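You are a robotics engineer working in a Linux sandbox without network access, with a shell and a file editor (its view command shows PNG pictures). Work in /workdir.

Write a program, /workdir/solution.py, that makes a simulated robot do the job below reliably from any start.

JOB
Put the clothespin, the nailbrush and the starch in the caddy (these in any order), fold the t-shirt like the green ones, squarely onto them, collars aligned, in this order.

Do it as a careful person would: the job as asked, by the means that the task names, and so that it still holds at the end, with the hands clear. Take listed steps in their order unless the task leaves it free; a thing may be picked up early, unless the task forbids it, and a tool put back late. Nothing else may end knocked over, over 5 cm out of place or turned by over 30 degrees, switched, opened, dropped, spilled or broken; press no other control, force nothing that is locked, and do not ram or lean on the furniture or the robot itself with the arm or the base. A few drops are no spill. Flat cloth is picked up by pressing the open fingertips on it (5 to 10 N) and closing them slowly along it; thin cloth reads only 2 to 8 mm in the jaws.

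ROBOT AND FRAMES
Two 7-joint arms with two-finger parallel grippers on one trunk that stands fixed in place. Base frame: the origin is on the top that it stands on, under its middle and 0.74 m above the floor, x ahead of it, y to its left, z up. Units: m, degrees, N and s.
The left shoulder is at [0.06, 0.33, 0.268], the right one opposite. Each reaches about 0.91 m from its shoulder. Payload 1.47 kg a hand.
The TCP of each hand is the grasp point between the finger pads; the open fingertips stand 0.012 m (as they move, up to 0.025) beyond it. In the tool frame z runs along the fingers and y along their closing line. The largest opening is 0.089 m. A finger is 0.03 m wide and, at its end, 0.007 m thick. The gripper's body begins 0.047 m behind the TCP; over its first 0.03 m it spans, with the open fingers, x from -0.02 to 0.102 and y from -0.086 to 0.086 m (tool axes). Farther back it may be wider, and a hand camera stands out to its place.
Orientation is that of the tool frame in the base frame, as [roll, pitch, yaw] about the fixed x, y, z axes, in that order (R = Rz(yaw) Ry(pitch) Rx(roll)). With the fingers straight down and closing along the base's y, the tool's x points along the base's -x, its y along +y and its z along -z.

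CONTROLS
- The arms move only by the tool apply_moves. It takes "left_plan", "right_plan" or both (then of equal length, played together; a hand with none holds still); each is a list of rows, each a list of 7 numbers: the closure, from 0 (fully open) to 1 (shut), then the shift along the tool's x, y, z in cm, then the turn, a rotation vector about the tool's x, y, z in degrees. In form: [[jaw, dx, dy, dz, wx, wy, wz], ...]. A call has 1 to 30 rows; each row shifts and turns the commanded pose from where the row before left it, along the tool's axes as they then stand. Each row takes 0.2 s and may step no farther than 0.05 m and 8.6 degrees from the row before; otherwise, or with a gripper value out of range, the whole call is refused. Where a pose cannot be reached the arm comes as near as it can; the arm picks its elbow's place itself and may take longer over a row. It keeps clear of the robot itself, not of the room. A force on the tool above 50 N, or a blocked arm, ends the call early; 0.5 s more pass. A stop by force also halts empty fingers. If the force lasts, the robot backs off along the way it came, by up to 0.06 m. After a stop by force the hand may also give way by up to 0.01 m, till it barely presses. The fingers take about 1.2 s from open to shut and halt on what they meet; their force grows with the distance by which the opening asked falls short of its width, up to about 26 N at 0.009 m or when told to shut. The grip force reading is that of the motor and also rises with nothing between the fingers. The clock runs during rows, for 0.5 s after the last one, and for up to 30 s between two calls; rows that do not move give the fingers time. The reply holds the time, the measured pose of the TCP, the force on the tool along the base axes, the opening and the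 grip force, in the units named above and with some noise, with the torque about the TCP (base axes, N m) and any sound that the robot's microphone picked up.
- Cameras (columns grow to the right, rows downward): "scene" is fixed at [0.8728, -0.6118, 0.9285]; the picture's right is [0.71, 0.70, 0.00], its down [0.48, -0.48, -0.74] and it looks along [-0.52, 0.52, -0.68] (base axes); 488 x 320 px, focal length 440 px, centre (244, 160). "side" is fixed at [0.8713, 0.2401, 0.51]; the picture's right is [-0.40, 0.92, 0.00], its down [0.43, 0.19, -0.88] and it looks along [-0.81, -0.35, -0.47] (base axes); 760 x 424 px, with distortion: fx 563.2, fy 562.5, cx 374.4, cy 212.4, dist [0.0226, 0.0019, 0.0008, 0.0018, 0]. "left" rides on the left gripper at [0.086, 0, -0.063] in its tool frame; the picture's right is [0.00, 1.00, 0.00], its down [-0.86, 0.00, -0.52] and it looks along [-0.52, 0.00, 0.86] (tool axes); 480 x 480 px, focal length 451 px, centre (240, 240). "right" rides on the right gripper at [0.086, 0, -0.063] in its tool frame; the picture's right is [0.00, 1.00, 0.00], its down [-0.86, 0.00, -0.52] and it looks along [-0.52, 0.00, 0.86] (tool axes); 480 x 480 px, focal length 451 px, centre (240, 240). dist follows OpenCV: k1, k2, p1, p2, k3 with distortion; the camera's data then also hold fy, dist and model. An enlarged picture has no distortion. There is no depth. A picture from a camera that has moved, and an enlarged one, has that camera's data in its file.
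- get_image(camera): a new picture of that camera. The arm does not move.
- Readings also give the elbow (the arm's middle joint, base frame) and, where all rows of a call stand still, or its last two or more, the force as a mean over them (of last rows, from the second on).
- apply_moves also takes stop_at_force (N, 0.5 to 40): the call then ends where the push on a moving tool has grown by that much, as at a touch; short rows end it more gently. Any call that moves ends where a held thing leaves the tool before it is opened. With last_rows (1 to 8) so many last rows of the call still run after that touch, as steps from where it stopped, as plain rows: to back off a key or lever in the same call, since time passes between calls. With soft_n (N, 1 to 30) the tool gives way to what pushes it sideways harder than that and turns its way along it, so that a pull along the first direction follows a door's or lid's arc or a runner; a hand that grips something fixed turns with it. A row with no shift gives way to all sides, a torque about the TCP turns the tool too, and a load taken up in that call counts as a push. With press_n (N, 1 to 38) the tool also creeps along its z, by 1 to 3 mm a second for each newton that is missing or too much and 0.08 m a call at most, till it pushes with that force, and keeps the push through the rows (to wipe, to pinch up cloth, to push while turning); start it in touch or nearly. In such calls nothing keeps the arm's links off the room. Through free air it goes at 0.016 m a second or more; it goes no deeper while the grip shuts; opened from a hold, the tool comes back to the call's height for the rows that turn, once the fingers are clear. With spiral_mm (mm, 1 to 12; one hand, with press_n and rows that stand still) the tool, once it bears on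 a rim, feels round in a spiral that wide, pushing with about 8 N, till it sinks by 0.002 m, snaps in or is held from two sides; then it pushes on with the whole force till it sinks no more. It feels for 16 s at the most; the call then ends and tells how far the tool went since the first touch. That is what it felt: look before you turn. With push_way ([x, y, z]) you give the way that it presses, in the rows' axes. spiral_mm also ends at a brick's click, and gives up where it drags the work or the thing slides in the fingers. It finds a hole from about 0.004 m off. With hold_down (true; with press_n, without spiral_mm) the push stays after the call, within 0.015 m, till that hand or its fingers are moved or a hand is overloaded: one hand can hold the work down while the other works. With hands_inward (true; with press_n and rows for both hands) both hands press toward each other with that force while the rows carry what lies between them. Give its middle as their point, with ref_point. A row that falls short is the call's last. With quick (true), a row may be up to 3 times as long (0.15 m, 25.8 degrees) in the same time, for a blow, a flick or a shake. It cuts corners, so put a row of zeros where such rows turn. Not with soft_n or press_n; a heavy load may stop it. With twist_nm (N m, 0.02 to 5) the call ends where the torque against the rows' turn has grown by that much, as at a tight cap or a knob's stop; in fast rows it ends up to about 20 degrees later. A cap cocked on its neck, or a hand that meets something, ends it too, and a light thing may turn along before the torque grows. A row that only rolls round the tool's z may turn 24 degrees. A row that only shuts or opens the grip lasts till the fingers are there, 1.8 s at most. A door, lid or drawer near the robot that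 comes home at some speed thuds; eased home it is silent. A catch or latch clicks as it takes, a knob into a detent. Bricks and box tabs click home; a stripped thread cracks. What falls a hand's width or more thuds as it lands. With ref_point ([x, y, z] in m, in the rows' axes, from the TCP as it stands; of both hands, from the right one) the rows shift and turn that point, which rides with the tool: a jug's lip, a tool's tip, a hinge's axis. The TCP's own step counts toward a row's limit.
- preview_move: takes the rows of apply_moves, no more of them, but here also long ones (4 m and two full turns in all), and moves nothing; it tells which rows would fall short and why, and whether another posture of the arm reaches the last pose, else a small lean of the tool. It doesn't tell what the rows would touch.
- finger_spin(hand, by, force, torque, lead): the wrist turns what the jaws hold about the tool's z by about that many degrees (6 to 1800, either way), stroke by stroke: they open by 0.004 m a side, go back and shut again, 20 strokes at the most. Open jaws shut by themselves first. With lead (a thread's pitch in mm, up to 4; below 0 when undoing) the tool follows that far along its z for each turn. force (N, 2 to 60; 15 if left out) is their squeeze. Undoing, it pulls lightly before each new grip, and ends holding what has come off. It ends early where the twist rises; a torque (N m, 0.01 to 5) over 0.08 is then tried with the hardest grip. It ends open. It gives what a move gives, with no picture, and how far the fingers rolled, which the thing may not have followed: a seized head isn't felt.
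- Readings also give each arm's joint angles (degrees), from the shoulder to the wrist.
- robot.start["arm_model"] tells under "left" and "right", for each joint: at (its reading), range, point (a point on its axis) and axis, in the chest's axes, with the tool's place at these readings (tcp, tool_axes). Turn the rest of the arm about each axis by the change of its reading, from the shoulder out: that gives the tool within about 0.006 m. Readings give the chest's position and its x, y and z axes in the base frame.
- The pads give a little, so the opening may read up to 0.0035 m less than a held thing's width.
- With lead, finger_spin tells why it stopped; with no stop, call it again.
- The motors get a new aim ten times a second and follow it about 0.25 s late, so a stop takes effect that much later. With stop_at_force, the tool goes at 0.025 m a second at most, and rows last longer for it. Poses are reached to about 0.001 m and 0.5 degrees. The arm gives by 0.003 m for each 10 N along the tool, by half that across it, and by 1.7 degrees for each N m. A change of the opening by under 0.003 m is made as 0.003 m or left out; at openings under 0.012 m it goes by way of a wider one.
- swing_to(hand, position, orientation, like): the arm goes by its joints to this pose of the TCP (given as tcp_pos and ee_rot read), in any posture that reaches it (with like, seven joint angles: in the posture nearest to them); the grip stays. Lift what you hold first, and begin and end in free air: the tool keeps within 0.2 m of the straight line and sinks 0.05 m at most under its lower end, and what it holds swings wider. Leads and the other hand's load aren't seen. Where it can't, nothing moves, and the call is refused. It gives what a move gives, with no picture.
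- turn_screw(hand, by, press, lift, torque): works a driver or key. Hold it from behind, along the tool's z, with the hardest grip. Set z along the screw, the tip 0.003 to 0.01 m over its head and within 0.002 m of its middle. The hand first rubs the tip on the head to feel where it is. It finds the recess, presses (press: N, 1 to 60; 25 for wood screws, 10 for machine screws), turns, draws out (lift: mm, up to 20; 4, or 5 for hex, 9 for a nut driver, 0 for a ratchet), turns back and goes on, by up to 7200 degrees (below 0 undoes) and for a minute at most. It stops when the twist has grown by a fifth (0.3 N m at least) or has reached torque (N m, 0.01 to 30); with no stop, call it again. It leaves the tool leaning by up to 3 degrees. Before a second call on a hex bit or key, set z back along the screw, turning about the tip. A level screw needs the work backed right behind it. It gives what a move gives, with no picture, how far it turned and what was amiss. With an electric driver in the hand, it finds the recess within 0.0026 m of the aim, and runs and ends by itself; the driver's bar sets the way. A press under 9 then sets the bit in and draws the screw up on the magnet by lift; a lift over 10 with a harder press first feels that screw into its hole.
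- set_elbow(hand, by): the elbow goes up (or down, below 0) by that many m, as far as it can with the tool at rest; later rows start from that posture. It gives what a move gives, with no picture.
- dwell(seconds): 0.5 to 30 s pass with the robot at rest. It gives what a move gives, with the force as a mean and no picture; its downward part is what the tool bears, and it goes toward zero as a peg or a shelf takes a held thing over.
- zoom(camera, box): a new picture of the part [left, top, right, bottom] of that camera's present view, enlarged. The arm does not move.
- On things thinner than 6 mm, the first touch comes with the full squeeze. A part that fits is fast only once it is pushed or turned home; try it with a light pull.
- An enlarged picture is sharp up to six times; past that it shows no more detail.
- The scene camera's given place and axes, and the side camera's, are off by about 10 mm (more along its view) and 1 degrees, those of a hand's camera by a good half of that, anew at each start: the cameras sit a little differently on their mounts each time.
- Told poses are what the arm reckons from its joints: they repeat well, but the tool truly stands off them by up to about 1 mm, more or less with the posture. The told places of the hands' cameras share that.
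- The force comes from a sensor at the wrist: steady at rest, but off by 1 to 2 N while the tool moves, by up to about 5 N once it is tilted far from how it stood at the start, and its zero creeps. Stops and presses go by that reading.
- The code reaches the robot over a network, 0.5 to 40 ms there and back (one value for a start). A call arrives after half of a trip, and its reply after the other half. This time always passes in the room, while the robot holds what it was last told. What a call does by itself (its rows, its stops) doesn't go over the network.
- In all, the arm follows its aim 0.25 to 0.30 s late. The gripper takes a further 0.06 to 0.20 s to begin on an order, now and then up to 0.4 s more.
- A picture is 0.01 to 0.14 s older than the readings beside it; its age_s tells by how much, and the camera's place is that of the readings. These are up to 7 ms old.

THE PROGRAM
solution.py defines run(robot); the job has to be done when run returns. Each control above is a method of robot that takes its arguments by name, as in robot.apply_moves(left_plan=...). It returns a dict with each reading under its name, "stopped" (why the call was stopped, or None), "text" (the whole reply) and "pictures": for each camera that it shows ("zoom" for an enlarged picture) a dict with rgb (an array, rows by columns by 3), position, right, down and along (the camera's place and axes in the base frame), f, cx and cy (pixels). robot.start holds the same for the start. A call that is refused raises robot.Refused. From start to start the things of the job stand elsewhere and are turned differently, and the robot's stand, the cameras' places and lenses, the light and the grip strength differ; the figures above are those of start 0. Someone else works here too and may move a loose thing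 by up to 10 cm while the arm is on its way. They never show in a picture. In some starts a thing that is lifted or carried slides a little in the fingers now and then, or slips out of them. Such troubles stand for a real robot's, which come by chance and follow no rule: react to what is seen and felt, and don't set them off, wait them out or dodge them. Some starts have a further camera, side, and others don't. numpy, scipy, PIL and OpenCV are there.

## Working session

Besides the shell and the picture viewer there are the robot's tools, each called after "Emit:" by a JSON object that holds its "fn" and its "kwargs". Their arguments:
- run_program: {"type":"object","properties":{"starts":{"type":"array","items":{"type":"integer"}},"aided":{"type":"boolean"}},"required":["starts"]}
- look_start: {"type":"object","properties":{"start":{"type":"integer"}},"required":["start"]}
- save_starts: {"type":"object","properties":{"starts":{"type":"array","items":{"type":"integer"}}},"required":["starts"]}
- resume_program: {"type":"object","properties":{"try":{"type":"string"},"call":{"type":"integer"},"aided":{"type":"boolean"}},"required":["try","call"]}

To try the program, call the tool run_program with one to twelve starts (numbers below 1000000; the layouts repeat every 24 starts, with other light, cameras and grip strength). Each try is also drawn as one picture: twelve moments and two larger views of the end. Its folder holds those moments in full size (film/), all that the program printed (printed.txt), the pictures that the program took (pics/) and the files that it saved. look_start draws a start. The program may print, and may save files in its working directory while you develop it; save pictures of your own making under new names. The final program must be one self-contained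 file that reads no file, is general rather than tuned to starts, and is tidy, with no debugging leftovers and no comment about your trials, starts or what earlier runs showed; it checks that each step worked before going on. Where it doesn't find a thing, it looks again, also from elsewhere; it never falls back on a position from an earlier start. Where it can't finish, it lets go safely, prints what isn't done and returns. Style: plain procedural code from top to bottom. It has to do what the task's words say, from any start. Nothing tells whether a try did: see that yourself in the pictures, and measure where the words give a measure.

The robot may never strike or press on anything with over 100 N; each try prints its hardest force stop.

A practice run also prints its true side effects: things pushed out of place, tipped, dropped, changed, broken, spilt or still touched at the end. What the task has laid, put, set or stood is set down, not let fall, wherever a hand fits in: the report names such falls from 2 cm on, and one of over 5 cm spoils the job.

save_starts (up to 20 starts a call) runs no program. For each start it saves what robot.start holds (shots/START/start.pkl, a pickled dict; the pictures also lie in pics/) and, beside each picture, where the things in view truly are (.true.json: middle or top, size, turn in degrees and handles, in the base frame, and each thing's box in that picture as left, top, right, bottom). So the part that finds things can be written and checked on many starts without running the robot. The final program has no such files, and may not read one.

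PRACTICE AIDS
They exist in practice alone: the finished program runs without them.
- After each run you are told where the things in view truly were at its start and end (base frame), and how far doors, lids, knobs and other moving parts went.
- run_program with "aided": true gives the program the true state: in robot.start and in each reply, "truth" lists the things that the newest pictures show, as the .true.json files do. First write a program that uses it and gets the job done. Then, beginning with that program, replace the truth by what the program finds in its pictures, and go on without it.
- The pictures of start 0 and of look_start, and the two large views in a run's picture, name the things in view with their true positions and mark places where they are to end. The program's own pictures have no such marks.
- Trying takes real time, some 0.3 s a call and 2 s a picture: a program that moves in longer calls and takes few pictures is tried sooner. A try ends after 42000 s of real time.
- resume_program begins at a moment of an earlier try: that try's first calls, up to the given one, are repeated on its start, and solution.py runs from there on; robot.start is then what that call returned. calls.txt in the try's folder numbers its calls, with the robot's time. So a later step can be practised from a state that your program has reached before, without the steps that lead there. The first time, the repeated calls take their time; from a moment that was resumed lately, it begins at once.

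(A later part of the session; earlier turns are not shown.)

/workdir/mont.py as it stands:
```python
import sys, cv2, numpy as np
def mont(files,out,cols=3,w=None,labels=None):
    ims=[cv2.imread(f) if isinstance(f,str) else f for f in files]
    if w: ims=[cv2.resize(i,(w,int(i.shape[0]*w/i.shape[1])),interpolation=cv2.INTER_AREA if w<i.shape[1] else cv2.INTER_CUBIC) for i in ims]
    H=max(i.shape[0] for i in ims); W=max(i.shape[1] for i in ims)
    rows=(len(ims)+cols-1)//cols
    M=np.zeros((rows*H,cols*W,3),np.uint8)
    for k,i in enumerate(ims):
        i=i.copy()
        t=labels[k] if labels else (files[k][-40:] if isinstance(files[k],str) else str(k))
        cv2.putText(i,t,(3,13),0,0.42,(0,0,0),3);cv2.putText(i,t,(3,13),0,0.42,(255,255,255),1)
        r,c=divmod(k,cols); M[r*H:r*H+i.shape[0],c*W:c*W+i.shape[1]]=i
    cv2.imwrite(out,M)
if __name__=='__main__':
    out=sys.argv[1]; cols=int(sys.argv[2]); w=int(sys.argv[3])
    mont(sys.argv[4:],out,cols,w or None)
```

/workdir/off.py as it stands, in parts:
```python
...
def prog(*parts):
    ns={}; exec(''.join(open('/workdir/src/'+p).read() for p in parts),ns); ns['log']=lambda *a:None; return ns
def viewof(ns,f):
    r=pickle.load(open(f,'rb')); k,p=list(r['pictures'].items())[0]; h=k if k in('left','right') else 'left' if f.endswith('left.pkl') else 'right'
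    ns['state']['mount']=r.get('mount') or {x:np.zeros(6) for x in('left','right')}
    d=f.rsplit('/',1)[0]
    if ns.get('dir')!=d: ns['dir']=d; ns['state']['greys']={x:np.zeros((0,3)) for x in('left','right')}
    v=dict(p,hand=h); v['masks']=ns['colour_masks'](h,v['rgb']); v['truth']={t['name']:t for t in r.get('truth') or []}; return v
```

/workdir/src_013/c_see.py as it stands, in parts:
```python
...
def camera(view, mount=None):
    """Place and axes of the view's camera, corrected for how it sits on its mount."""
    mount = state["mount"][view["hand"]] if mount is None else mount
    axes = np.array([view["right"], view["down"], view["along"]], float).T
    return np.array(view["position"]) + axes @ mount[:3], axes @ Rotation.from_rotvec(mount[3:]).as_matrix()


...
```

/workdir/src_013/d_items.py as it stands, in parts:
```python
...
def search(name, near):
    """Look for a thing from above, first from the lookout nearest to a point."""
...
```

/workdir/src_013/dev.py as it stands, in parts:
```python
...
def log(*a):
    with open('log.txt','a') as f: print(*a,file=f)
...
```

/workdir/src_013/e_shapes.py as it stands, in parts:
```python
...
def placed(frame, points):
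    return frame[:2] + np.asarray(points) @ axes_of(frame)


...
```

View /workdir/view/a.png

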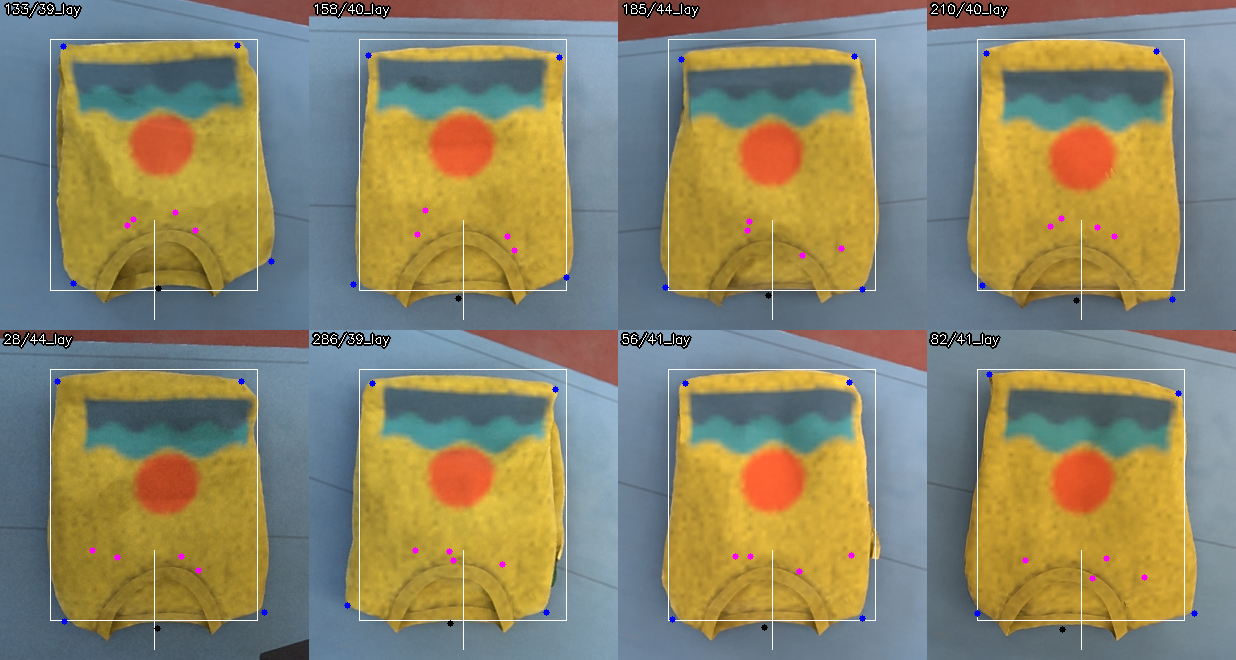

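```bash
cd /workdir && cat show.py | head -30; ls runs/013_start107 runs/013_start356 | tr '\n' ' '; ./show.py a 4 300 '013_start107/*_o*_left' '013_start107/*_ends*' '013_start107/*_hem*'
```

```text
#!/usr/bin/env python3
# usage: show.py out cols width pattern...   (patterns relative to runs/)
import sys,glob,pickle,cv2,numpy as np
from mont import mont
def img(f):
    r=pickle.load(open(f,'rb')); return np.ascontiguousarray(list(r['pictures'].values())[0]['rgb'][...,::-1])
def square(i,w):
    s=w/max(i.shape[:2]); return cv2.resize(i,None,fx=s,fy=s,interpolation=cv2.INTER_AREA if s<1 else cv2.INTER_CUBIC)
if __name__=='__main__':
    fs=[f for p in sys.argv[4:] for f in sorted(glob.glob('runs/'+p+'.pkl'))]
    mont([square(img(f),int(sys.argv[3])) for f in fs],'view/'+sys.argv[1]+'.png',int(sys.argv[2]),None,[f.split('start')[1][:-4] for f in fs]); print(len(fs))
runs/013_start107: 01_survey_left.pkl 02_survey_right.pkl 03_survey_left.pkl 04_survey_right.pkl 05_survey_left.pkl 06_survey_right.pkl 07_survey_left.pkl 08_survey_right.pkl 09_survey_left.pkl 10_survey_right.pkl 11_survey_left.pkl 12_items_right.pkl 13_items_right.pkl 14_items_right.pkl 15_items_right.pkl 16_items_right.pkl 17_items_right.pkl 18_items_right.pkl 19_items_right.pkl 20_items_right.pkl 21_items_right.pkl 22_items_right.pkl 23_items_right.pkl 24_items_right.pkl 25_room_right.pkl 26_o0_left.pkl 27_ends0_left.pkl 28_o1_left.pkl 29_ends1_left.pkl 30_o2_left.pkl 31_ends2_left.pkl 32_o3_left.pkl calls.txt film film.png log.txt pics printed.txt solution.py  runs/013_start356: 01_survey_left.pkl 02_survey_right.pkl 03_survey_left.pkl 04_survey_right.pkl 05_survey_left.pkl 06_survey_right.pkl 07_survey_left.pkl 08_survey_right.pkl 09_survey_left.pkl 10_survey_right.pkl 11_survey_left.pkl 12_items_right.pkl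 13_items_right.pkl 14_items_right.pkl 15_items_right.pkl 16_items_right.pkl 17_items_right.pkl 18_items_right.pkl 19_items_right.pkl 20_items_right.pkl 21_items_right.pkl 22_items_right.pkl 23_items_right.pkl 24_items_right.pkl 25_room_right.pkl 26_o0_left.pkl 27_ends0_left.pkl 28_o1_left.pkl 29_o2_left.pkl 30_ends2_left.pkl 31_o3_left.pkl 32_ends3_left.pkl 33_o4_left.pkl calls.txt film film.png log.txt pics printed.txt solution.py 7
```

```bash
cd /workdir && grep -vE "swung|^  \[(survey|items|room)" runs/013_start107/log.txt | cut -c1-230 | sed -n '14,80p'
```

```text
slid [ 0.212 -0.292] [ 0.213 -0.293] {'name': 'caddy', 'centre': [0.337, -0.231, 0.021], 'size': [0.135, 0.15, 0.042], 'yaw': 13.0, 'tilt': 0, 'foot_top_z': [0.0, 0.042]}
truth ([[0.298, 0.236, 0.001], [0.311, 0.258, 0.001], [0.271, 0.316, 0.001], [0.372, 0.246, 0.007]], [0.232, 0.269, 0.01], 0.24, 0.068)
flat [ 2.9000e-02  3.2400e-01 -7.1204e+01] work [0.097 0.026 0.055] gap 0.0646 body 0.0 collar 0.0 shoulders 0.0 [0.33381968 0.16028631]
  [ends0] rows 1 t 116.6 real 30 r [0.364, 0.183, 0.121] [316, 0, 0] F[-0.1, -0.2, 0.0] o0.0339 g0.0 e0.16 
  [ends0] rows 3 t 117.8 real 9 r [0.363, 0.184, 0.01] [316, 0, 0] F[0.4, 0.0, 0.3] o0.0339 g0.0 e0.18 
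  [ends0] rows 3 t 119.8 real 77 r [0.364, 0.185, 0.002] [316, 0, 0] F[-0.7, -1.7, 6.9] o0.0032 g28.1 e0.18 
  [ends0] rows 6 t 122.3 real 143 r [0.358, 0.155, 0.535] [270, 14, 23] F[0.3, -0.1, -0.6] o0.0028 g28.3 e0.10 
  [ends0] rows 12 t 126.1 real 168 l [0.355, 0.144, 0.379] [90, 0, -31] F[0.1, -0.3, -0.4] o0.0889 g0.1 e-0.05 r [0.341, -0.104, 0.242] [270, 1, 15] F[0.2, -0.2, -0.2] o0.0028 g27.9 e-0.01 
tail [0.359 0.076] 0.6 [[0.378, -0.011, 0.051], [0.271, 0.051, 0.002], [0.363, -0.005, 0.001], [0.375, -0.109, 0.188]]
  [ends0] rows 2 t 127.1 real 36 r [0.342, -0.108, 0.235] [270, -1, 23] F[0.0, -0.1, 0.1] o0.0028 g28.1 e-0.01 
  [ends0] rows 1 t 130.7 real 143 l [0.351, 0.061, 0.119] [87, 0, 0] F[0.0, -0.2, -0.1] o0.0339 g0.0 e0.07 
  [ends0] rows 3 t 131.9 real 58 l [0.351, 0.06, 0.008] [87, 0, 0] F[-0.3, -0.1, 0.2] o0.0339 g0.2 e0.13 
  [ends0] rows 3 t 134.4 real 219 l [0.353, 0.06, 0.005] [87, 0, -1] F[0.9, -0.4, 5.4] o0.0038 g27.7 e0.13 
  [ends0] rows 6 t 137.0 real 122 l [0.485, 0.18, 0.378] [90, 0, 0] F[-0.2, -1.1, -0.8] o0.0035 g27.7 e0.09 r [0.486, -0.128, 0.38] [270, 0, 0] F[0.0, 0.7, 0.0] o0.0028 g28.2 e0.11 
  [ends0] rows 1 t 137.8 real 38 l [0.487, 0.195, 0.38] [90, 0, 0] F[-0.3, -3.3, -0.4] o0.0035 g28.3 e0.09 r [0.487, -0.143, 0.38] [270, 0, 0] F[0.1, 2.8, -0.4] o0.0028 g27.8 e0.11 
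span 0.32499999999999996
  [ends0] rows 14 t 141.9 real 227 l [0.132, 0.169, 0.016] [90, -3, 6] F[-0.1, 0.3, 0.6] o0.0035 g27.9 e-0.01 r [0.132, -0.115, 0.017] [270, 0, 0] F[0.1, -0.2, 0.1] o0.0028 g28.1 e0.02 
  [ends0] rows 4 t 143.7 real 68 l [0.133, 0.166, 0.125] [90, -2, 6] F[0.1, 0.1, 0.0] o0.0255 g0.1 e-0.07 r [0.132, -0.115, 0.127] [270, 0, 0] F[-0.1, 0.3, 0.3] o0.0259 g0.0 e-0.02 
  [o1] rows 1 t 145.3 real 5 r [0.131, -0.115, 0.139] [270, 0, 0] F[0.1, -0.1, -0.2] o0.0259 g0.1 e-0.02 
  [o1] rows 1 t 148.8 real 12 r [0.4, -0.449, 0.22] [240, 0, 0] F[0.1, -0.2, 0.2] o0.0889 g0.0 e-0.01 
  [o1] rows 1 t 149.6 real 2 l [0.134, 0.167, 0.14] [90, -3, 6] F[-0.1, -0.1, -0.5] o0.0255 g0.0 e-0.07 
  [o1] rows 1 t 153.1 real 12 l [0.337, 0.084, 0.54] [90, 0, -31] F[0.1, -0.2, -0.5] o0.0889 g0.0 e0.01 
truth ([[0.223, 0.13, 0.011], [0.213, 0.202, 0.005], [0.466, 0.092, 0.001], [0.158, -0.165, 0.016]], [0.357, -0.121, 0.002], 0.68, 0.04)
flat [ 0.127 -0.006  4.691] work [0.097 0.026 0.055] gap 0.0328 body 0.82 collar 0.03 shoulders 0.0 None
  [ends1] rows 1 t 158.6 real 19 r [0.12, -0.125, 0.12] [220, 0, 0] F[0.1, -0.1, 0.1] o0.0336 g0.1 e-0.14 
  [ends1] rows 3 t 160.1 real 18 r [0.119, -0.124, 0.01] [220, 0, 0] F[0.4, -0.3, 0.1] o0.0336 g0.1 e-0.02 
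  [ends1] rows 3 t 162.2 real 93 r [0.119, -0.124, 0.002] [220, 0, 0] F[0.2, -1.8, 7.2] o0.0038 g27.7 e-0.01 
  [ends1] rows 8 t 165.3 real 134 r [0.359, 0.155, 0.537] [270, 14, 23] F[0.7, 0.0, -0.3] o0.0038 g28.1 e0.11 
  [ends1] rows 12 t 169.0 real 222 l [0.354, 0.145, 0.38] [90, 0, -31] F[-0.2, -0.2, -0.5] o0.0889 g0.0 e-0.06 r [0.343, -0.103, 0.239] [270, 1, 15] F[0.3, -0.2, -0.2] o0.0038 g27.9 e-0.02 
tail [0.407 0.086] 0.6 [[0.322, -0.115, 0.002], [0.397, 0.069, 0.002], [0.304, 0.072, 0.001], [0.354, -0.112, 0.204]]
  [ends1] rows 2 t 170.1 real 60 r [0.342, -0.104, 0.24] [270, -1, 23] F[0.4, -0.1, 0.0] o0.0038 g27.9 e-0.02 
  [ends1] rows 1 t 173.7 real 186 l [0.397, 0.072, 0.118] [78, 0, 0] F[0.0, 0.0, -0.4] o0.0336 g0.1 e0.09 
  [ends1] rows 3 t 174.8 real 40 l [0.399, 0.073, 0.008] [77, 0, 0] F[0.0, 0.1, 0.2] o0.0336 g0.3 e0.15 
  [ends1] rows 3 t 180.8 real 368 l [0.399, 0.072, 0.005] [77, 0, 0] F[-1.1, 0.3, 5.8] o0.0059 g12.7 e0.16 
  [ends1] rows 6 t 183.3 real 142 l [0.485, 0.181, 0.377] [90, 0, 0] F[-0.1, -0.2, -0.8] o0.0046 g27.6 e0.09 r [0.486, -0.129, 0.38] [270, 0, 0] F[0.4, 0.1, -0.1] o0.0038 g27.9 e0.11 
  [ends1] rows 1 t 184.1 real 39 l [0.487, 0.196, 0.379] [90, 0, 0] F[-0.2, -0.3, -0.8] o0.0046 g27.9 e0.09 r [0.487, -0.143, 0.381] [270, 0, 0] F[0.1, 0.0, -0.1] o0.0038 g27.7 e0.11 
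  [ends1] rows 1 t 184.9 real 46 l [0.487, 0.211, 0.381] [90, 0, 0] F[0.0, -0.8, -0.9] o0.0046 g27.8 e0.09 r [0.486, -0.16, 0.379] [270, 0, 0] F[-0.2, 0.6, -0.3] o0.0038 g27.7 e0.10 
  [ends1] rows 1 t 186.4 real 86 l [0.487, 0.226, 0.38] [90, 0, 0] F[0.0, -1.3, -0.6] o0.0046 g28.0 e0.09 r [0.487, -0.174, 0.38] [270, 0, 0] F[0.2, 1.1, -0.2] o0.0038 g27.6 e0.10 
span 0.385
  [ends1] rows 14 t 190.6 real 248 l [0.133, 0.169, 0.015] [90, -2, 6] F[0.2, 0.2, 0.8] o0.0046 g28.2 e-0.04 r [0.134, -0.116, 0.015] [270, 0, 0] F[0.2, -0.2, 0.1] o0.0038 g28.5 e0.01 
  [ends1] rows 4 t 192.6 real 95 l [0.133, 0.166, 0.125] [90, -2, 5] F[0.0, -0.2, -0.5] o0.0255 g0.0 e-0.10 r [0.134, -0.115, 0.125] [270, 0, 0] F[0.0, -0.3, 0.2] o0.0259 g0.0 e-0.05 
  [o2] rows 1 t 194.1 real 33 r [0.133, -0.116, 0.14] [270, 0, 0] F[0.2, -0.1, 0.1] o0.0259 g0.0 e-0.05 
  [o2] rows 1 t 197.5 real 10 r [0.4, -0.45, 0.22] [240, 0, 0] F[0.2, 0.1, 0.3] o0.0889 g0.0 e-0.01 
  [o2] rows 1 t 198.3 real 3 l [0.133, 0.166, 0.14] [90, -2, 6] F[0.5, -0.5, -0.4] o0.0255 g0.1 e-0.10 
  [o2] rows 1 t 201.8 real 11 l [0.336, 0.084, 0.54] [90, 0, -31] F[-0.1, -0.1, -0.8] o0.0889 g0.2 e0.01 
truth ([[0.336, 0.036, 0.035], [0.152, 0.182, 0.017], [0.421, 0.128, 0.001], [0.187, -0.137, 0.016]], [0.228, 0.05, 0.002], 0.37, 0.055)
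flat [ 0.159  0.01  -9.19 ] work [0.097 0.026 0.055] gap 0.0395 body 0.37 collar 0.0 shoulders 0.0 None
  [ends2] rows 1 t 209.6 real 25 r [0.416, 0.126, 0.12] [394, 0, 0] F[0.3, 0.1, 0.0] o0.0339 g0.2 e0.21 
  [ends2] rows 3 t 210.7 real 13 r [0.417, 0.125, 0.01] [393, 0, 0] F[0.1, 0.4, 0.4] o0.0339 g0.1 e0.24 
  [ends2] rows 3 t 213.1 real 88 r [0.417, 0.126, 0.002] [393, 0, 0] F[0.2, -0.4, 6.3] o0.0049 g27.9 e0.24 
  [ends2] rows 10 t 216.5 real 135 r [0.357, 0.156, 0.536] [270, 14, 23] F[0.5, 0.0, -0.5] o0.0046 g27.5 e0.11 
  [ends2] rows 12 t 220.2 real 144 l [0.354, 0.146, 0.38] [90, 0, -31] F[0.0, -0.2, -0.5] o0.0889 g0.1 e-0.06 r [0.341, -0.104, 0.24] [270, 1, 15] F[0.2, -0.2, 0.0] o0.0046 g28.2 e-0.04 
tail [0.425 0.148] 0.6 [[0.427, 0.148, 0.004], [0.359, -0.052, 0.01], [0.341, -0.107, 0.237], [0.305, 0.151, 0.001]]
  [ends2] rows 2 t 221.2 real 45 r [0.342, -0.104, 0.24] [270, -1, 23] F[0.4, -0.2, -0.3] o0.0046 g27.6 e-0.04 
  [ends2] rows 1 t 224.7 real 167 l [0.418, 0.133, 0.119] [76, 0, 0] F[0.0, -0.1, -0.4] o0.0339 g0.1 e0.08 
  [ends2] rows 3 t 225.9 real 54 l [0.418, 0.133, 0.009] [76, 0, 0] F[-0.2, -0.3, -0.3] o0.0339 g0.0 e0.15 
  [ends2] rows 3 t 231.9 real 203 l [0.418, 0.132, 0.003] [77, 0, 0] F[-0.6, -0.4, 5.5] o0.0059 g11.3 e0.15 
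  [ends2] rows 6 t 234.4 real 135 l [0.485, 0.181, 0.377] [90, 0, 0] F[-0.2, -0.2, -0.9] o0.0053 g27.7 e0.09 r [0.486, -0.129, 0.38] [270, 0, 0] F[0.3, 0.1, 0.0] o0.0046 g27.8 e0.11 
  [ends2] rows 1 t 235.3 real 42 l [0.487, 0.196, 0.381] [90, 0, 0] F[0.1, -0.3, -0.8] o0.0053 g27.9 e0.09 r [0.488, -0.144, 0.38] [270, 0, 0] F[-0.1, -0.1, 0.2] o0.0046 g28.2 e0.11 
  [ends2] rows 1 t 236.1 real 29 l [0.487, 0.211, 0.38] [90, 0, 0] F[0.1, -0.3, -0.8] o0.0053 g27.7 e0.09 r [0.487, -0.159, 0.379] [270, 0, 0] F[0.0, 0.2, -0.2] o0.0046 g28.5 e0.10 
  [ends2] rows 1 t 236.8 real 23 l [0.487, 0.226, 0.38] [90, 0, 0] F[-0.1, -0.2, -1.0] o0.0053 g27.5 e0.08 r [0.487, -0.174, 0.38] [270, 0, 0] F[0.2, 0.1, -0.1] o0.0046 g28.4 e0.10 
  [ends2] rows 1 t 237.6 real 22 l [0.487, 0.242, 0.38] [90, 0, 0] F[0.2, -0.5, -0.9] o0.0053 g27.7 e0.08 r [0.487, -0.188, 0.38] [270, 0, 0] F[0.2, 0.2, 0.0] o0.0046 g27.8 e0.09 
  [ends2] rows 1 t 238.5 real 29 l [0.486, 0.256, 0.38] [90, 0, 0] F[0.1, -0.9, -0.9] o0.0053 g28.3 e0.08 r [0.487, -0.204, 0.381] [270, 0, 0] F[0.2, 0.6, -0.2] o0.0046 g27.9 e0.09 
  [ends2] rows 1 t 239.3 real 24 l [0.486, 0.27, 0.381] [90, 0, 0] F[0.0, -2.0, -0.8] o0.0053 g28.0 e0.07 r [0.486, -0.217, 0.38] [270, 0, 0] F[0.3, 2.1, -0.2] o0.0046 g27.9 e0.09 
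span 0.4750000000000001
  [ends2] rows 14 t 242.7 real 116 l [0.131, 0.166, 0.017] [90, -3, 6] F[0.4, 0.3, 0.3] o0.0053 g28.6 e-0.04 r [0.133, -0.118, 0.015] [270, 0, 0] F[0.5, -0.5, 0.3] o0.0046 g28.1 e-0.03 
  [ends2] rows 4 t 244.6 real 50 l [0.133, 0.164, 0.127] [90, -3, 5] F[-0.3, -0.1, -0.6] o0.0259 g0.1 e-0.09 r [0.134, -0.117, 0.125] [270, 0, 0] F[0.3, -0.1, 0.1] o0.0255 g0.1 e-0.09 
```

```bash
cd /workdir && ./show.py a 4 360 '013_start107/2[6-9]*' '013_start107/3*' '013_start356/2[6-9]*' '013_start356/3*'; grep -E "^truth|^tail|^span|\[hem" runs/013_start356/log.txt | cut -c1-220
```

```text
15
truth ([[0.397, 0.126, 0.001], [0.413, 0.145, 0.001], [0.384, 0.21, 0.001], [0.471, 0.124, 0.007]], [0.337, 0.17, 0.01], 0.23, 0.068)
tail [0.488 0.041] 0.6 [[0.447, -0.036, 0.045], [0.363, -0.017, 0.002], [0.453, 0.023, 0.001], [0.432, -0.112, 0.185]]
span 0.385
truth ([[0.411, -0.055, 0.002], [0.251, 0.174, 0.003], [0.223, 0.176, 0.013], [0.245, -0.152, 0.001]], [0.172, 0.057, 0.002], 0.39, 0.051)
  [hem1] rows 1 t 160.2 real 14 l [0.258, 0.155, 0.118] [123, 1, -2] F[0.6, -0.3, 0.0] o0.0344 g0.1 e-0.15 
  [hem1] rows 1 t 163.2 real 9 r [0.39, -0.045, 0.117] [303, -2, 3] F[-0.1, -0.1, -0.3] o0.0337 g0.1 e0.10 
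  [hem1] rows 3 t 164.7 real 31 l [0.258, 0.155, 0.008] [123, 1, -2] F[0.3, -0.4, 3.0] o0.0344 g0.2 e-0.01 r [0.389, -0.044, 0.007] [304, -2, 2] F[-0.1, -0.4, -0.4] o0.0337 g0.1 e0.16 
  [hem1] rows 3 t 167.5 real 234 l [0.259, 0.154, 0.007] [123, 2, -2] F[-0.6, -0.8, 5.7] o0.0048 g27.9 e-0.00 r [0.391, -0.042, 0.002] [304, -1, 2] F[-1.6, -1.6, 8.1] o0.0037 g27.5 e0.16 
  [hem1] rows 12 t 170.8 real 154 l [0.7, 0.126, 0.458] [90, 29, -12] F[1.4, -0.9, -0.5] o0.0041 g28.2 e0.20 r [0.703, -0.122, 0.454] [270, 28, 12] F[0.0, 0.1, -0.9] o0.0037 g28.1 e0.20 
  [hem1] rows 1 t 171.7 real 40 l [0.701, 0.134, 0.459] [90, 29, -9] F[1.1, -2.2, -0.7] o0.0041 g27.8 e0.20 r [0.702, -0.132, 0.46] [270, 29, 9] F[0.1, 1.0, -0.7] o0.0037 g28.0 e0.20 
  [hem1] rows 18 t 176.8 real 258 l [0.166, 0.129, 0.016] [90, 10, 0] F[0.6, -1.5, 0.3] o0.0041 g28.1 e-0.02 r [0.167, -0.129, 0.014] [270, 10, 0] F[0.2, 0.8, -0.5] o0.0037 g28.5 e-0.02 
  [hem1] rows 4 t 178.6 real 82 l [0.148, 0.129, 0.126] [90, 10, 0] F[0.4, -0.9, 0.4] o0.0259 g0.0 e-0.06 r [0.149, -0.129, 0.124] [270, 10, 0] F[-0.2, 0.1, -0.2] o0.0255 g0.1 e-0.06 
truth ([[0.177, -0.144, 0.019], [0.179, 0.131, 0.027], [0.16, 0.163, 0.029], [0.489, -0.084, 0.001]], [0.363, 0.143, 0.002], 0.59, 0.044)
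tail [0.456 0.125] 0.6 [[0.392, -0.128, 0.255], [0.35, -0.035, 0.027], [0.404, 0.024, 0.006], [0.402, -0.01, 0.012]]
span 0.41500000000000004
truth ([[0.157, -0.134, 0.015], [0.382, -0.072, 0.006], [0.344, 0.208, 0.011], [0.375, 0.086, 0.019]], [0.168, 0.147, 0.013], 0.44, 0.049)
tail [0.413 0.161] 0.6 [[0.389, -0.141, 0.235], [0.413, -0.065, 0.018], [0.404, 0.152, 0.002], [0.427, 0.03, 0.029]]
span 0.485
truth ([[0.164, -0.148, 0.002], [0.423, -0.025, 0.006], [0.158, 0.121, 0.014], [0.48, -0.128, 0.006]], [0.394, 0.121, 0.002], 0.45, 0.048)
```

View /workdir/view/a.png

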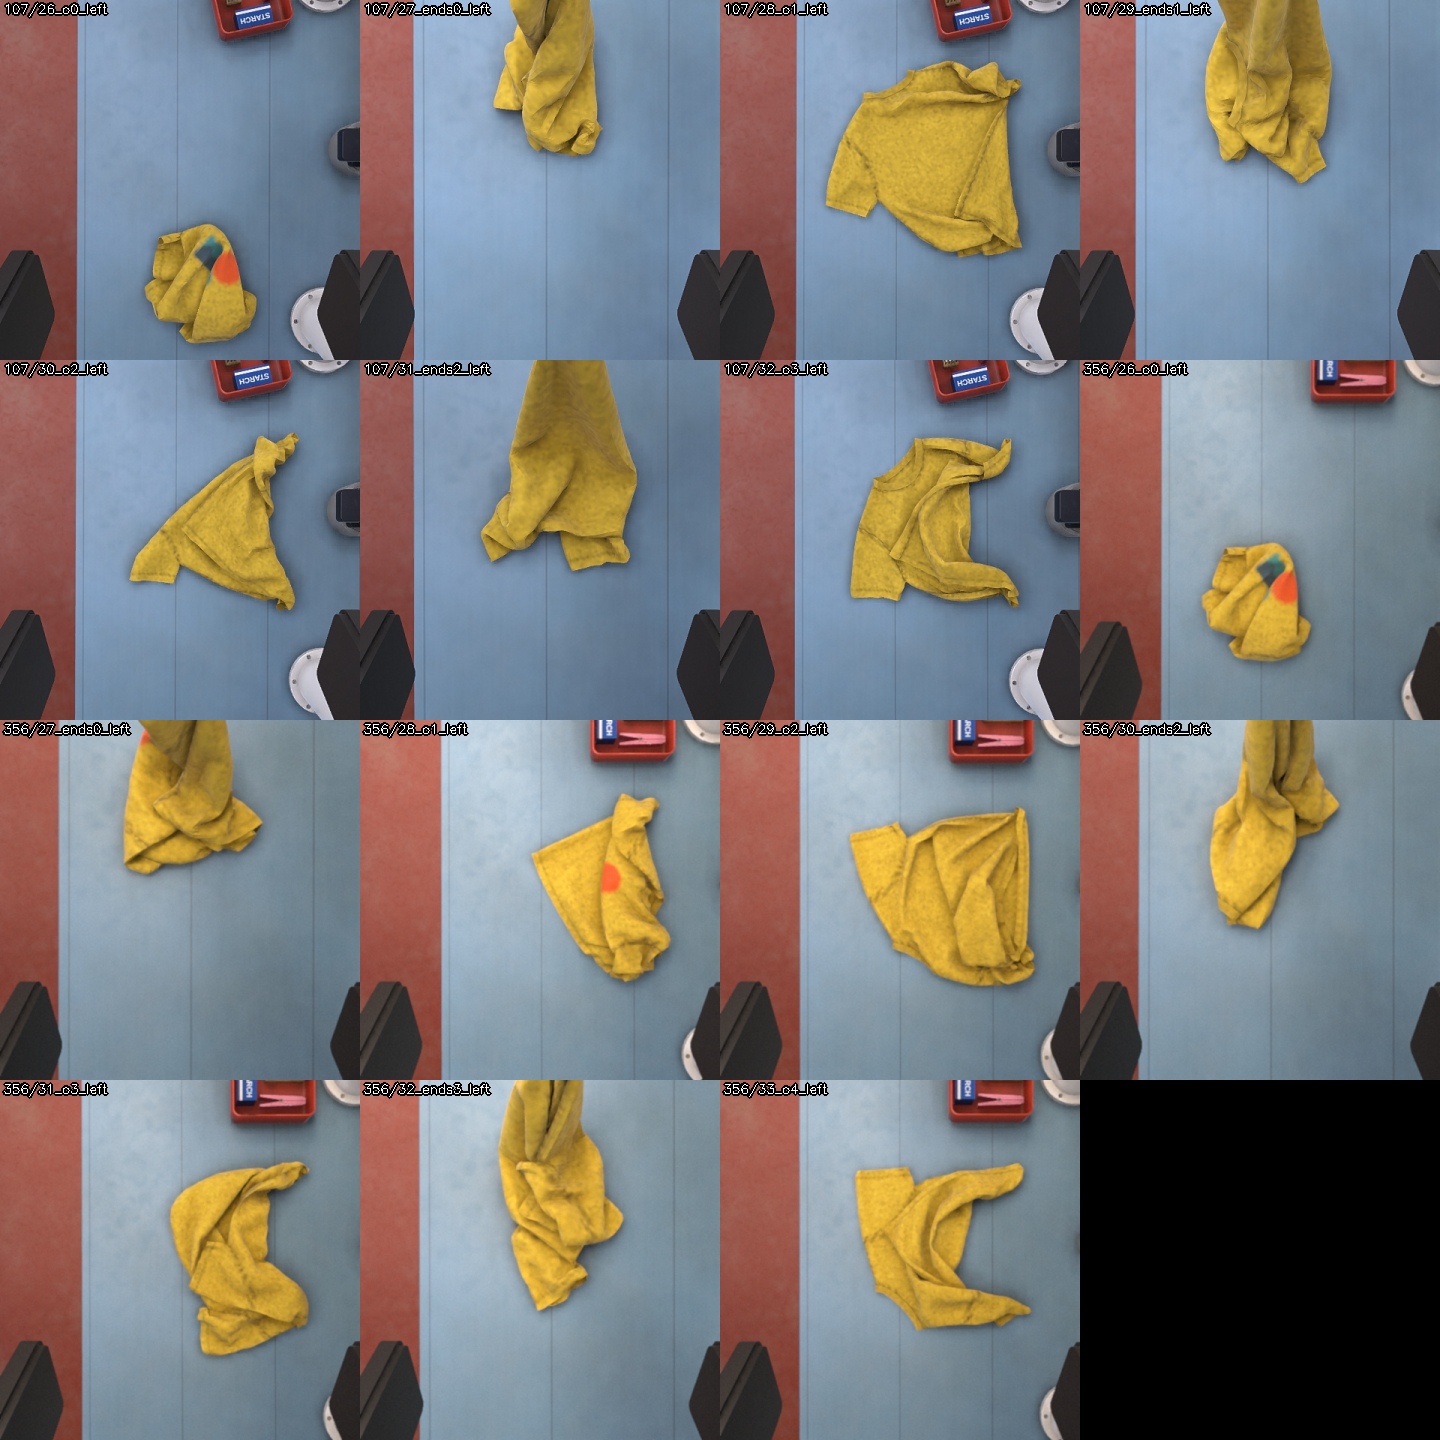

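```bash
cd /workdir && cat ttail.py; cat off.py; cat tstage.py; cat mont.py
```

```text
from off import *
from mont import mont
import re
ns=prog('a_head.py','b_move.py','c_see.py','e_shapes.py'); globals().update(ns)
ims=[];N=[];S=900
for f in [f for p in sys.argv[1:] for f in sorted(glob.glob('runs/'+p+'.pkl'))]:
    d=f.rsplit('/',1)[0]
    for g in sorted(glob.glob(d+'/0[1-4]_*left.pkl')): viewof(ns,g)
    v=viewof(ns,f); o=shirt_outline(v)
    work=np.array(re.search(r'room \[(.*?)\]',open(d+'/log.txt').read()).group(1).split(),float)
    top,low=placed(work,[(0.26,0.13),(0.245,-0.13)]); way=unit(top-low)
    m=placed(work,(0.25,0.02)); X,Y=np.arange(.15,-.15,-1/S),np.arange(.17,-.17,-1/S)
    G=m+np.dstack(np.meshgrid(X,Y,indexing='ij')).reshape(-1,2); c,ax=camera(v); r=(np.c_[G,np.full(len(G),.006)]-c)@ax; px=np.float32(r[:,:2]/r[:,2:]*v['f']+239.5).reshape(len(X),len(Y),2)
    im=cv2.remap(v['rgb'],px,None,cv2.INTER_CUBIC)[...,::-1].copy()
    P=lambda p:(int((m[1]+.17-p[1])*S),int((m[0]+.15-p[0])*S))
    t=v['truth'].get('yellow t-shirt')
    for k,p in enumerate(t['own_corners'] if t else []): cv2.putText(im,'rlLR'[k],P(p),0,.5,(255,0,255),2)
    if o is not None:
        o=o[(o-low)@way>0]
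        if len(o):
            cv2.circle(im,P(o[np.argmax(np.linalg.norm(o-(low-0.1*way),axis=1))]),5,(255,255,255),1)
            pr=[p for c in ('teal','sun') for p in outlines(v,v['masks'][c],0.004) if depth_in(shirt_outline(v),p.mean(0))>-0.005]
            off=None
            if pr:
                A=np.array([area_of(p) for p in pr]); c=np.average([p.mean(0) for p in pr],0,A); full=shirt_outline(v); e=evenly(full,0.002); b=e[np.abs((e-c)@way)<0.004]@direction(work[2])
                off=c@direction(work[2])-(b.min()+b.max())/2; print(f.split('start')[1],A.sum().round(4),round(off,3),round((c-low)@way,3))
            cv2.circle(im,P(o[np.argmax(o@(way+(-1.3 if off is not None and off<-0.01 else 0.6)*direction(work[2])))]),8,(0,0,255),2)
    ims.append(im); N.append(f.split('start')[1][:-9])
mont(ims,'view/a.png',6,None,N)
# offline access to the program's functions
import pickle,glob,sys,numpy as np,cv2
def prog(*parts):
    ns={}; exec(''.join(open('/workdir/src/'+p).read() for p in parts),ns); ns['log']=lambda *a:None; return ns
def viewof(ns,f):
    r=pickle.load(open(f,'rb')); k,p=list(r['pictures'].items())[0]; h=k if k in('left','right') else 'left' if f.endswith('left.pkl') else 'right'
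    ns['state']['mount']=r.get('mount') or {x:np.zeros(6) for x in('left','right')}
    d=f.rsplit('/',1)[0]
    if ns.get('dir')!=d: ns['dir']=d; ns['state']['greys']={x:np.zeros((0,3)) for x in('left','right')}
    v=dict(p,hand=h); v['masks']=ns['colour_masks'](h,v['rgb']); v['truth']={t['name']:t for t in r.get('truth') or []}; return v
#!/usr/bin/env python3
# tstage.py cols px 'glob'... : crops aligned with the shirt's sides; prints truth in that frame
import sys
from off import *
from mont import mont
ns=prog('a_head.py','b_move.py','c_see.py','e_shapes.py'); globals().update(ns)
ims=[];N=[]; S=float(sys.argv[2]); hx,hy=map(float,sys.argv[3].split(','))
for f in [f for p in sys.argv[4:] for f in sorted(glob.glob('runs/'+p+'.pkl'))]:
    d=f.rsplit('/',1)[0]
    for g in sorted(glob.glob(d+'/0[1-4]_*left.pkl')): viewof(ns,g)
    v=viewof(ns,f); t=v['truth']['yellow t-shirt']; o=shirt_outline(v,.01); p=evenly(o,.002)
    best=None
    for a in np.arange(-25,25,.25):
        l=in_frame(np.array([0,0,a]),p); s0,s1=l[:,0].min(),l[:,0].max(); m=(l[:,0]>s0+.02)&(l[:,0]<s1-.05); c=(l[m,1].max()+l[m,1].min())/2
        A,B=l[m&(l[:,1]>c),1],l[m&(l[:,1]<c),1]; e=np.abs(A-np.median(A)).mean()+np.abs(B-np.median(B)).mean()
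        if best is None or e<best[0]: best=(e,a,(s0+s1)/2,(np.median(A)+np.median(B))/2,np.median(A)-np.median(B),s1-s0)
    _,a,s,c,w,L=best; fr=np.array([*placed(np.array([0,0,a]),(s,c)),a]); l=in_frame(fr,p)
    X,Y=np.arange(hx,-hx,-1/S),np.arange(hy,-hy,-1/S)
    P=placed(fr,np.dstack(np.meshgrid(X,Y,indexing='ij')).reshape(-1,2)); c,ax=camera(v); r=(np.c_[P,np.full(len(P),.01)]-c)@ax; px=np.float32(r[:,:2]/r[:,2:]*v['f']+239.5).reshape(len(X),len(Y),2)
    im=cv2.remap(v['rgb'],px,None,cv2.INTER_CUBIC)[...,::-1].copy(); q=lambda p:(int((hy-p[1])*S),int((hx-p[0])*S))
    O=in_frame(fr,np.array(t['own_corners'])[:,:2]); K=in_frame(fr,np.array([t['neck'][:2]]))[0]
    for p_ in O: cv2.circle(im,q(p_),3,(255,0,255),-1)
    cv2.circle(im,q(K),3,(0,0,0),-1); cv2.line(im,q((hx,0)),q((hx-.04,0)),(255,255,255),1)
    e=l[(l[:,0]<0)&(np.abs(l[:,1])<.07)]; sk=np.degrees(np.polyfit(e[:,1],e[:,0],1)[0])
    print(f.split('start')[1][:-9].ljust(14),'ang',a,'w',round(w*1000),'L',round(L*1000),'ext',(np.r_[l[:,1].min(),l[:,1].max()]*1000).round(),'near-edge skew',round(sk,1),'neck',(K*1000).round(),'top',t['top_z'],'own',(O*1000).round().astype(int).tolist())
    ims.append(im); N.append(f.split('start')[1][:-9])
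mont(ims,'view/a.png',int(sys.argv[1]),None,N)
import sys, cv2, numpy as np
def mont(files,out,cols=3,w=None,labels=None):
    ims=[cv2.imread(f) if isinstance(f,str) else f for f in files]
    if w: ims=[cv2.resize(i,(w,int(i.shape[0]*w/i.shape[1])),interpolation=cv2.INTER_AREA if w<i.shape[1] else cv2.INTER_CUBIC) for i in ims]
    H=max(i.shape[0] for i in ims); W=max(i.shape[1] for i in ims)
    rows=(len(ims)+cols-1)//cols
    M=np.zeros((rows*H,cols*W,3),np.uint8)
    for k,i in enumerate(ims):
        i=i.copy()
        t=labels[k] if labels else (files[k][-40:] if isinstance(files[k],str) else str(k))
        cv2.putText(i,t,(3,13),0,0.42,(0,0,0),3);cv2.putText(i,t,(3,13),0,0.42,(255,255,255),1)
        r,c=divmod(k,cols); M[r*H:r*H+i.shape[0],c*W:c*W+i.shape[1]]=i
    cv2.imwrite(out,M)
if __name__=='__main__':
    out=sys.argv[1]; cols=int(sys.argv[2]); w=int(sys.argv[3])
    mont(sys.argv[4:],out,cols,w or None)
```

```bash
cd /workdir && cat > tends.py <<'E'
#!/usr/bin/env python3
# tends.py cols 'glob of ends pics' : tail picture (with truth + pinch) and the overview after it
import sys,re
from off import *
from mont import mont
ns=prog('a_head.py','b_move.py','c_see.py','e_shapes.py'); globals().update(ns)
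def plan(v,m,hx,hy,S,z=.006):
    X,Y=np.arange(hx,-hx,-1/S),np.arange(hy,-hy,-1/S)
    G=m+np.dstack(np.meshgrid(X,Y,indexing='ij')).reshape(-1,2); c,ax=camera(v); r=(np.c_[G,np.full(len(G),z)]-c)@ax; px=np.float32(r[:,:2]/r[:,2:]*v['f']+239.5).reshape(len(X),len(Y),2)
    im=cv2.remap(v['rgb'],px,None,cv2.INTER_CUBIC)[...,::-1].copy(); P=lambda p:(int((m[1]+hy-p[1])*S),int((m[0]+hx-p[0])*S))
    t=v['truth'].get('yellow t-shirt')
    for k,p in enumerate(t['own_corners'] if t else []): cv2.putText(im,'rlLR'[k],(P(p)[0]-4,P(p)[1]+4),0,.45,(255,0,255),2)
    return im,P
if __name__=='__main__':
  ims=[];N=[]
  for f in [f for p in sys.argv[2:] for f in sorted(glob.glob('runs/'+p+'.pkl'))]:
    d=f.rsplit('/',1)[0]; L=open(d+'/log.txt').read(); fs=sorted(glob.glob(d+'/*.pkl'))
    for g in sorted(glob.glob(d+'/0[1-4]_*left.pkl')): viewof(ns,g)
    work=np.array(re.search(r'room \[(.*?)\]',L).group(1).split(),float)
    k=[g for g in fs if '_ends' in g].index(f); tip=np.array(re.findall(r'tail \[(.*?)\]',L)[k].split(),float)
    a,P=plan(viewof(ns,f),placed(work,(0.25,0.03)),.14,.14,700); cv2.circle(a,P(tip),6,(0,0,255),2)
    b,P=plan(viewof(ns,fs[fs.index(f)+1]),placed(work,(0.2,0)),.25,.25,392)
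    ims.append(np.hstack([a[:196,:196],b[:196,:196]])); N.append(f.split('start')[1][:-9]+' '+re.findall(r'span (.*)',L)[k][:5])
  mont(ims,'view/a.png',int(sys.argv[1]),None,N)
E
chmod +x tends.py; ./tends.py 4 '012_*/*ends0_left' '013_*/*ends0_left' 2>&1 | tail -3
```

```text
(no output)
```

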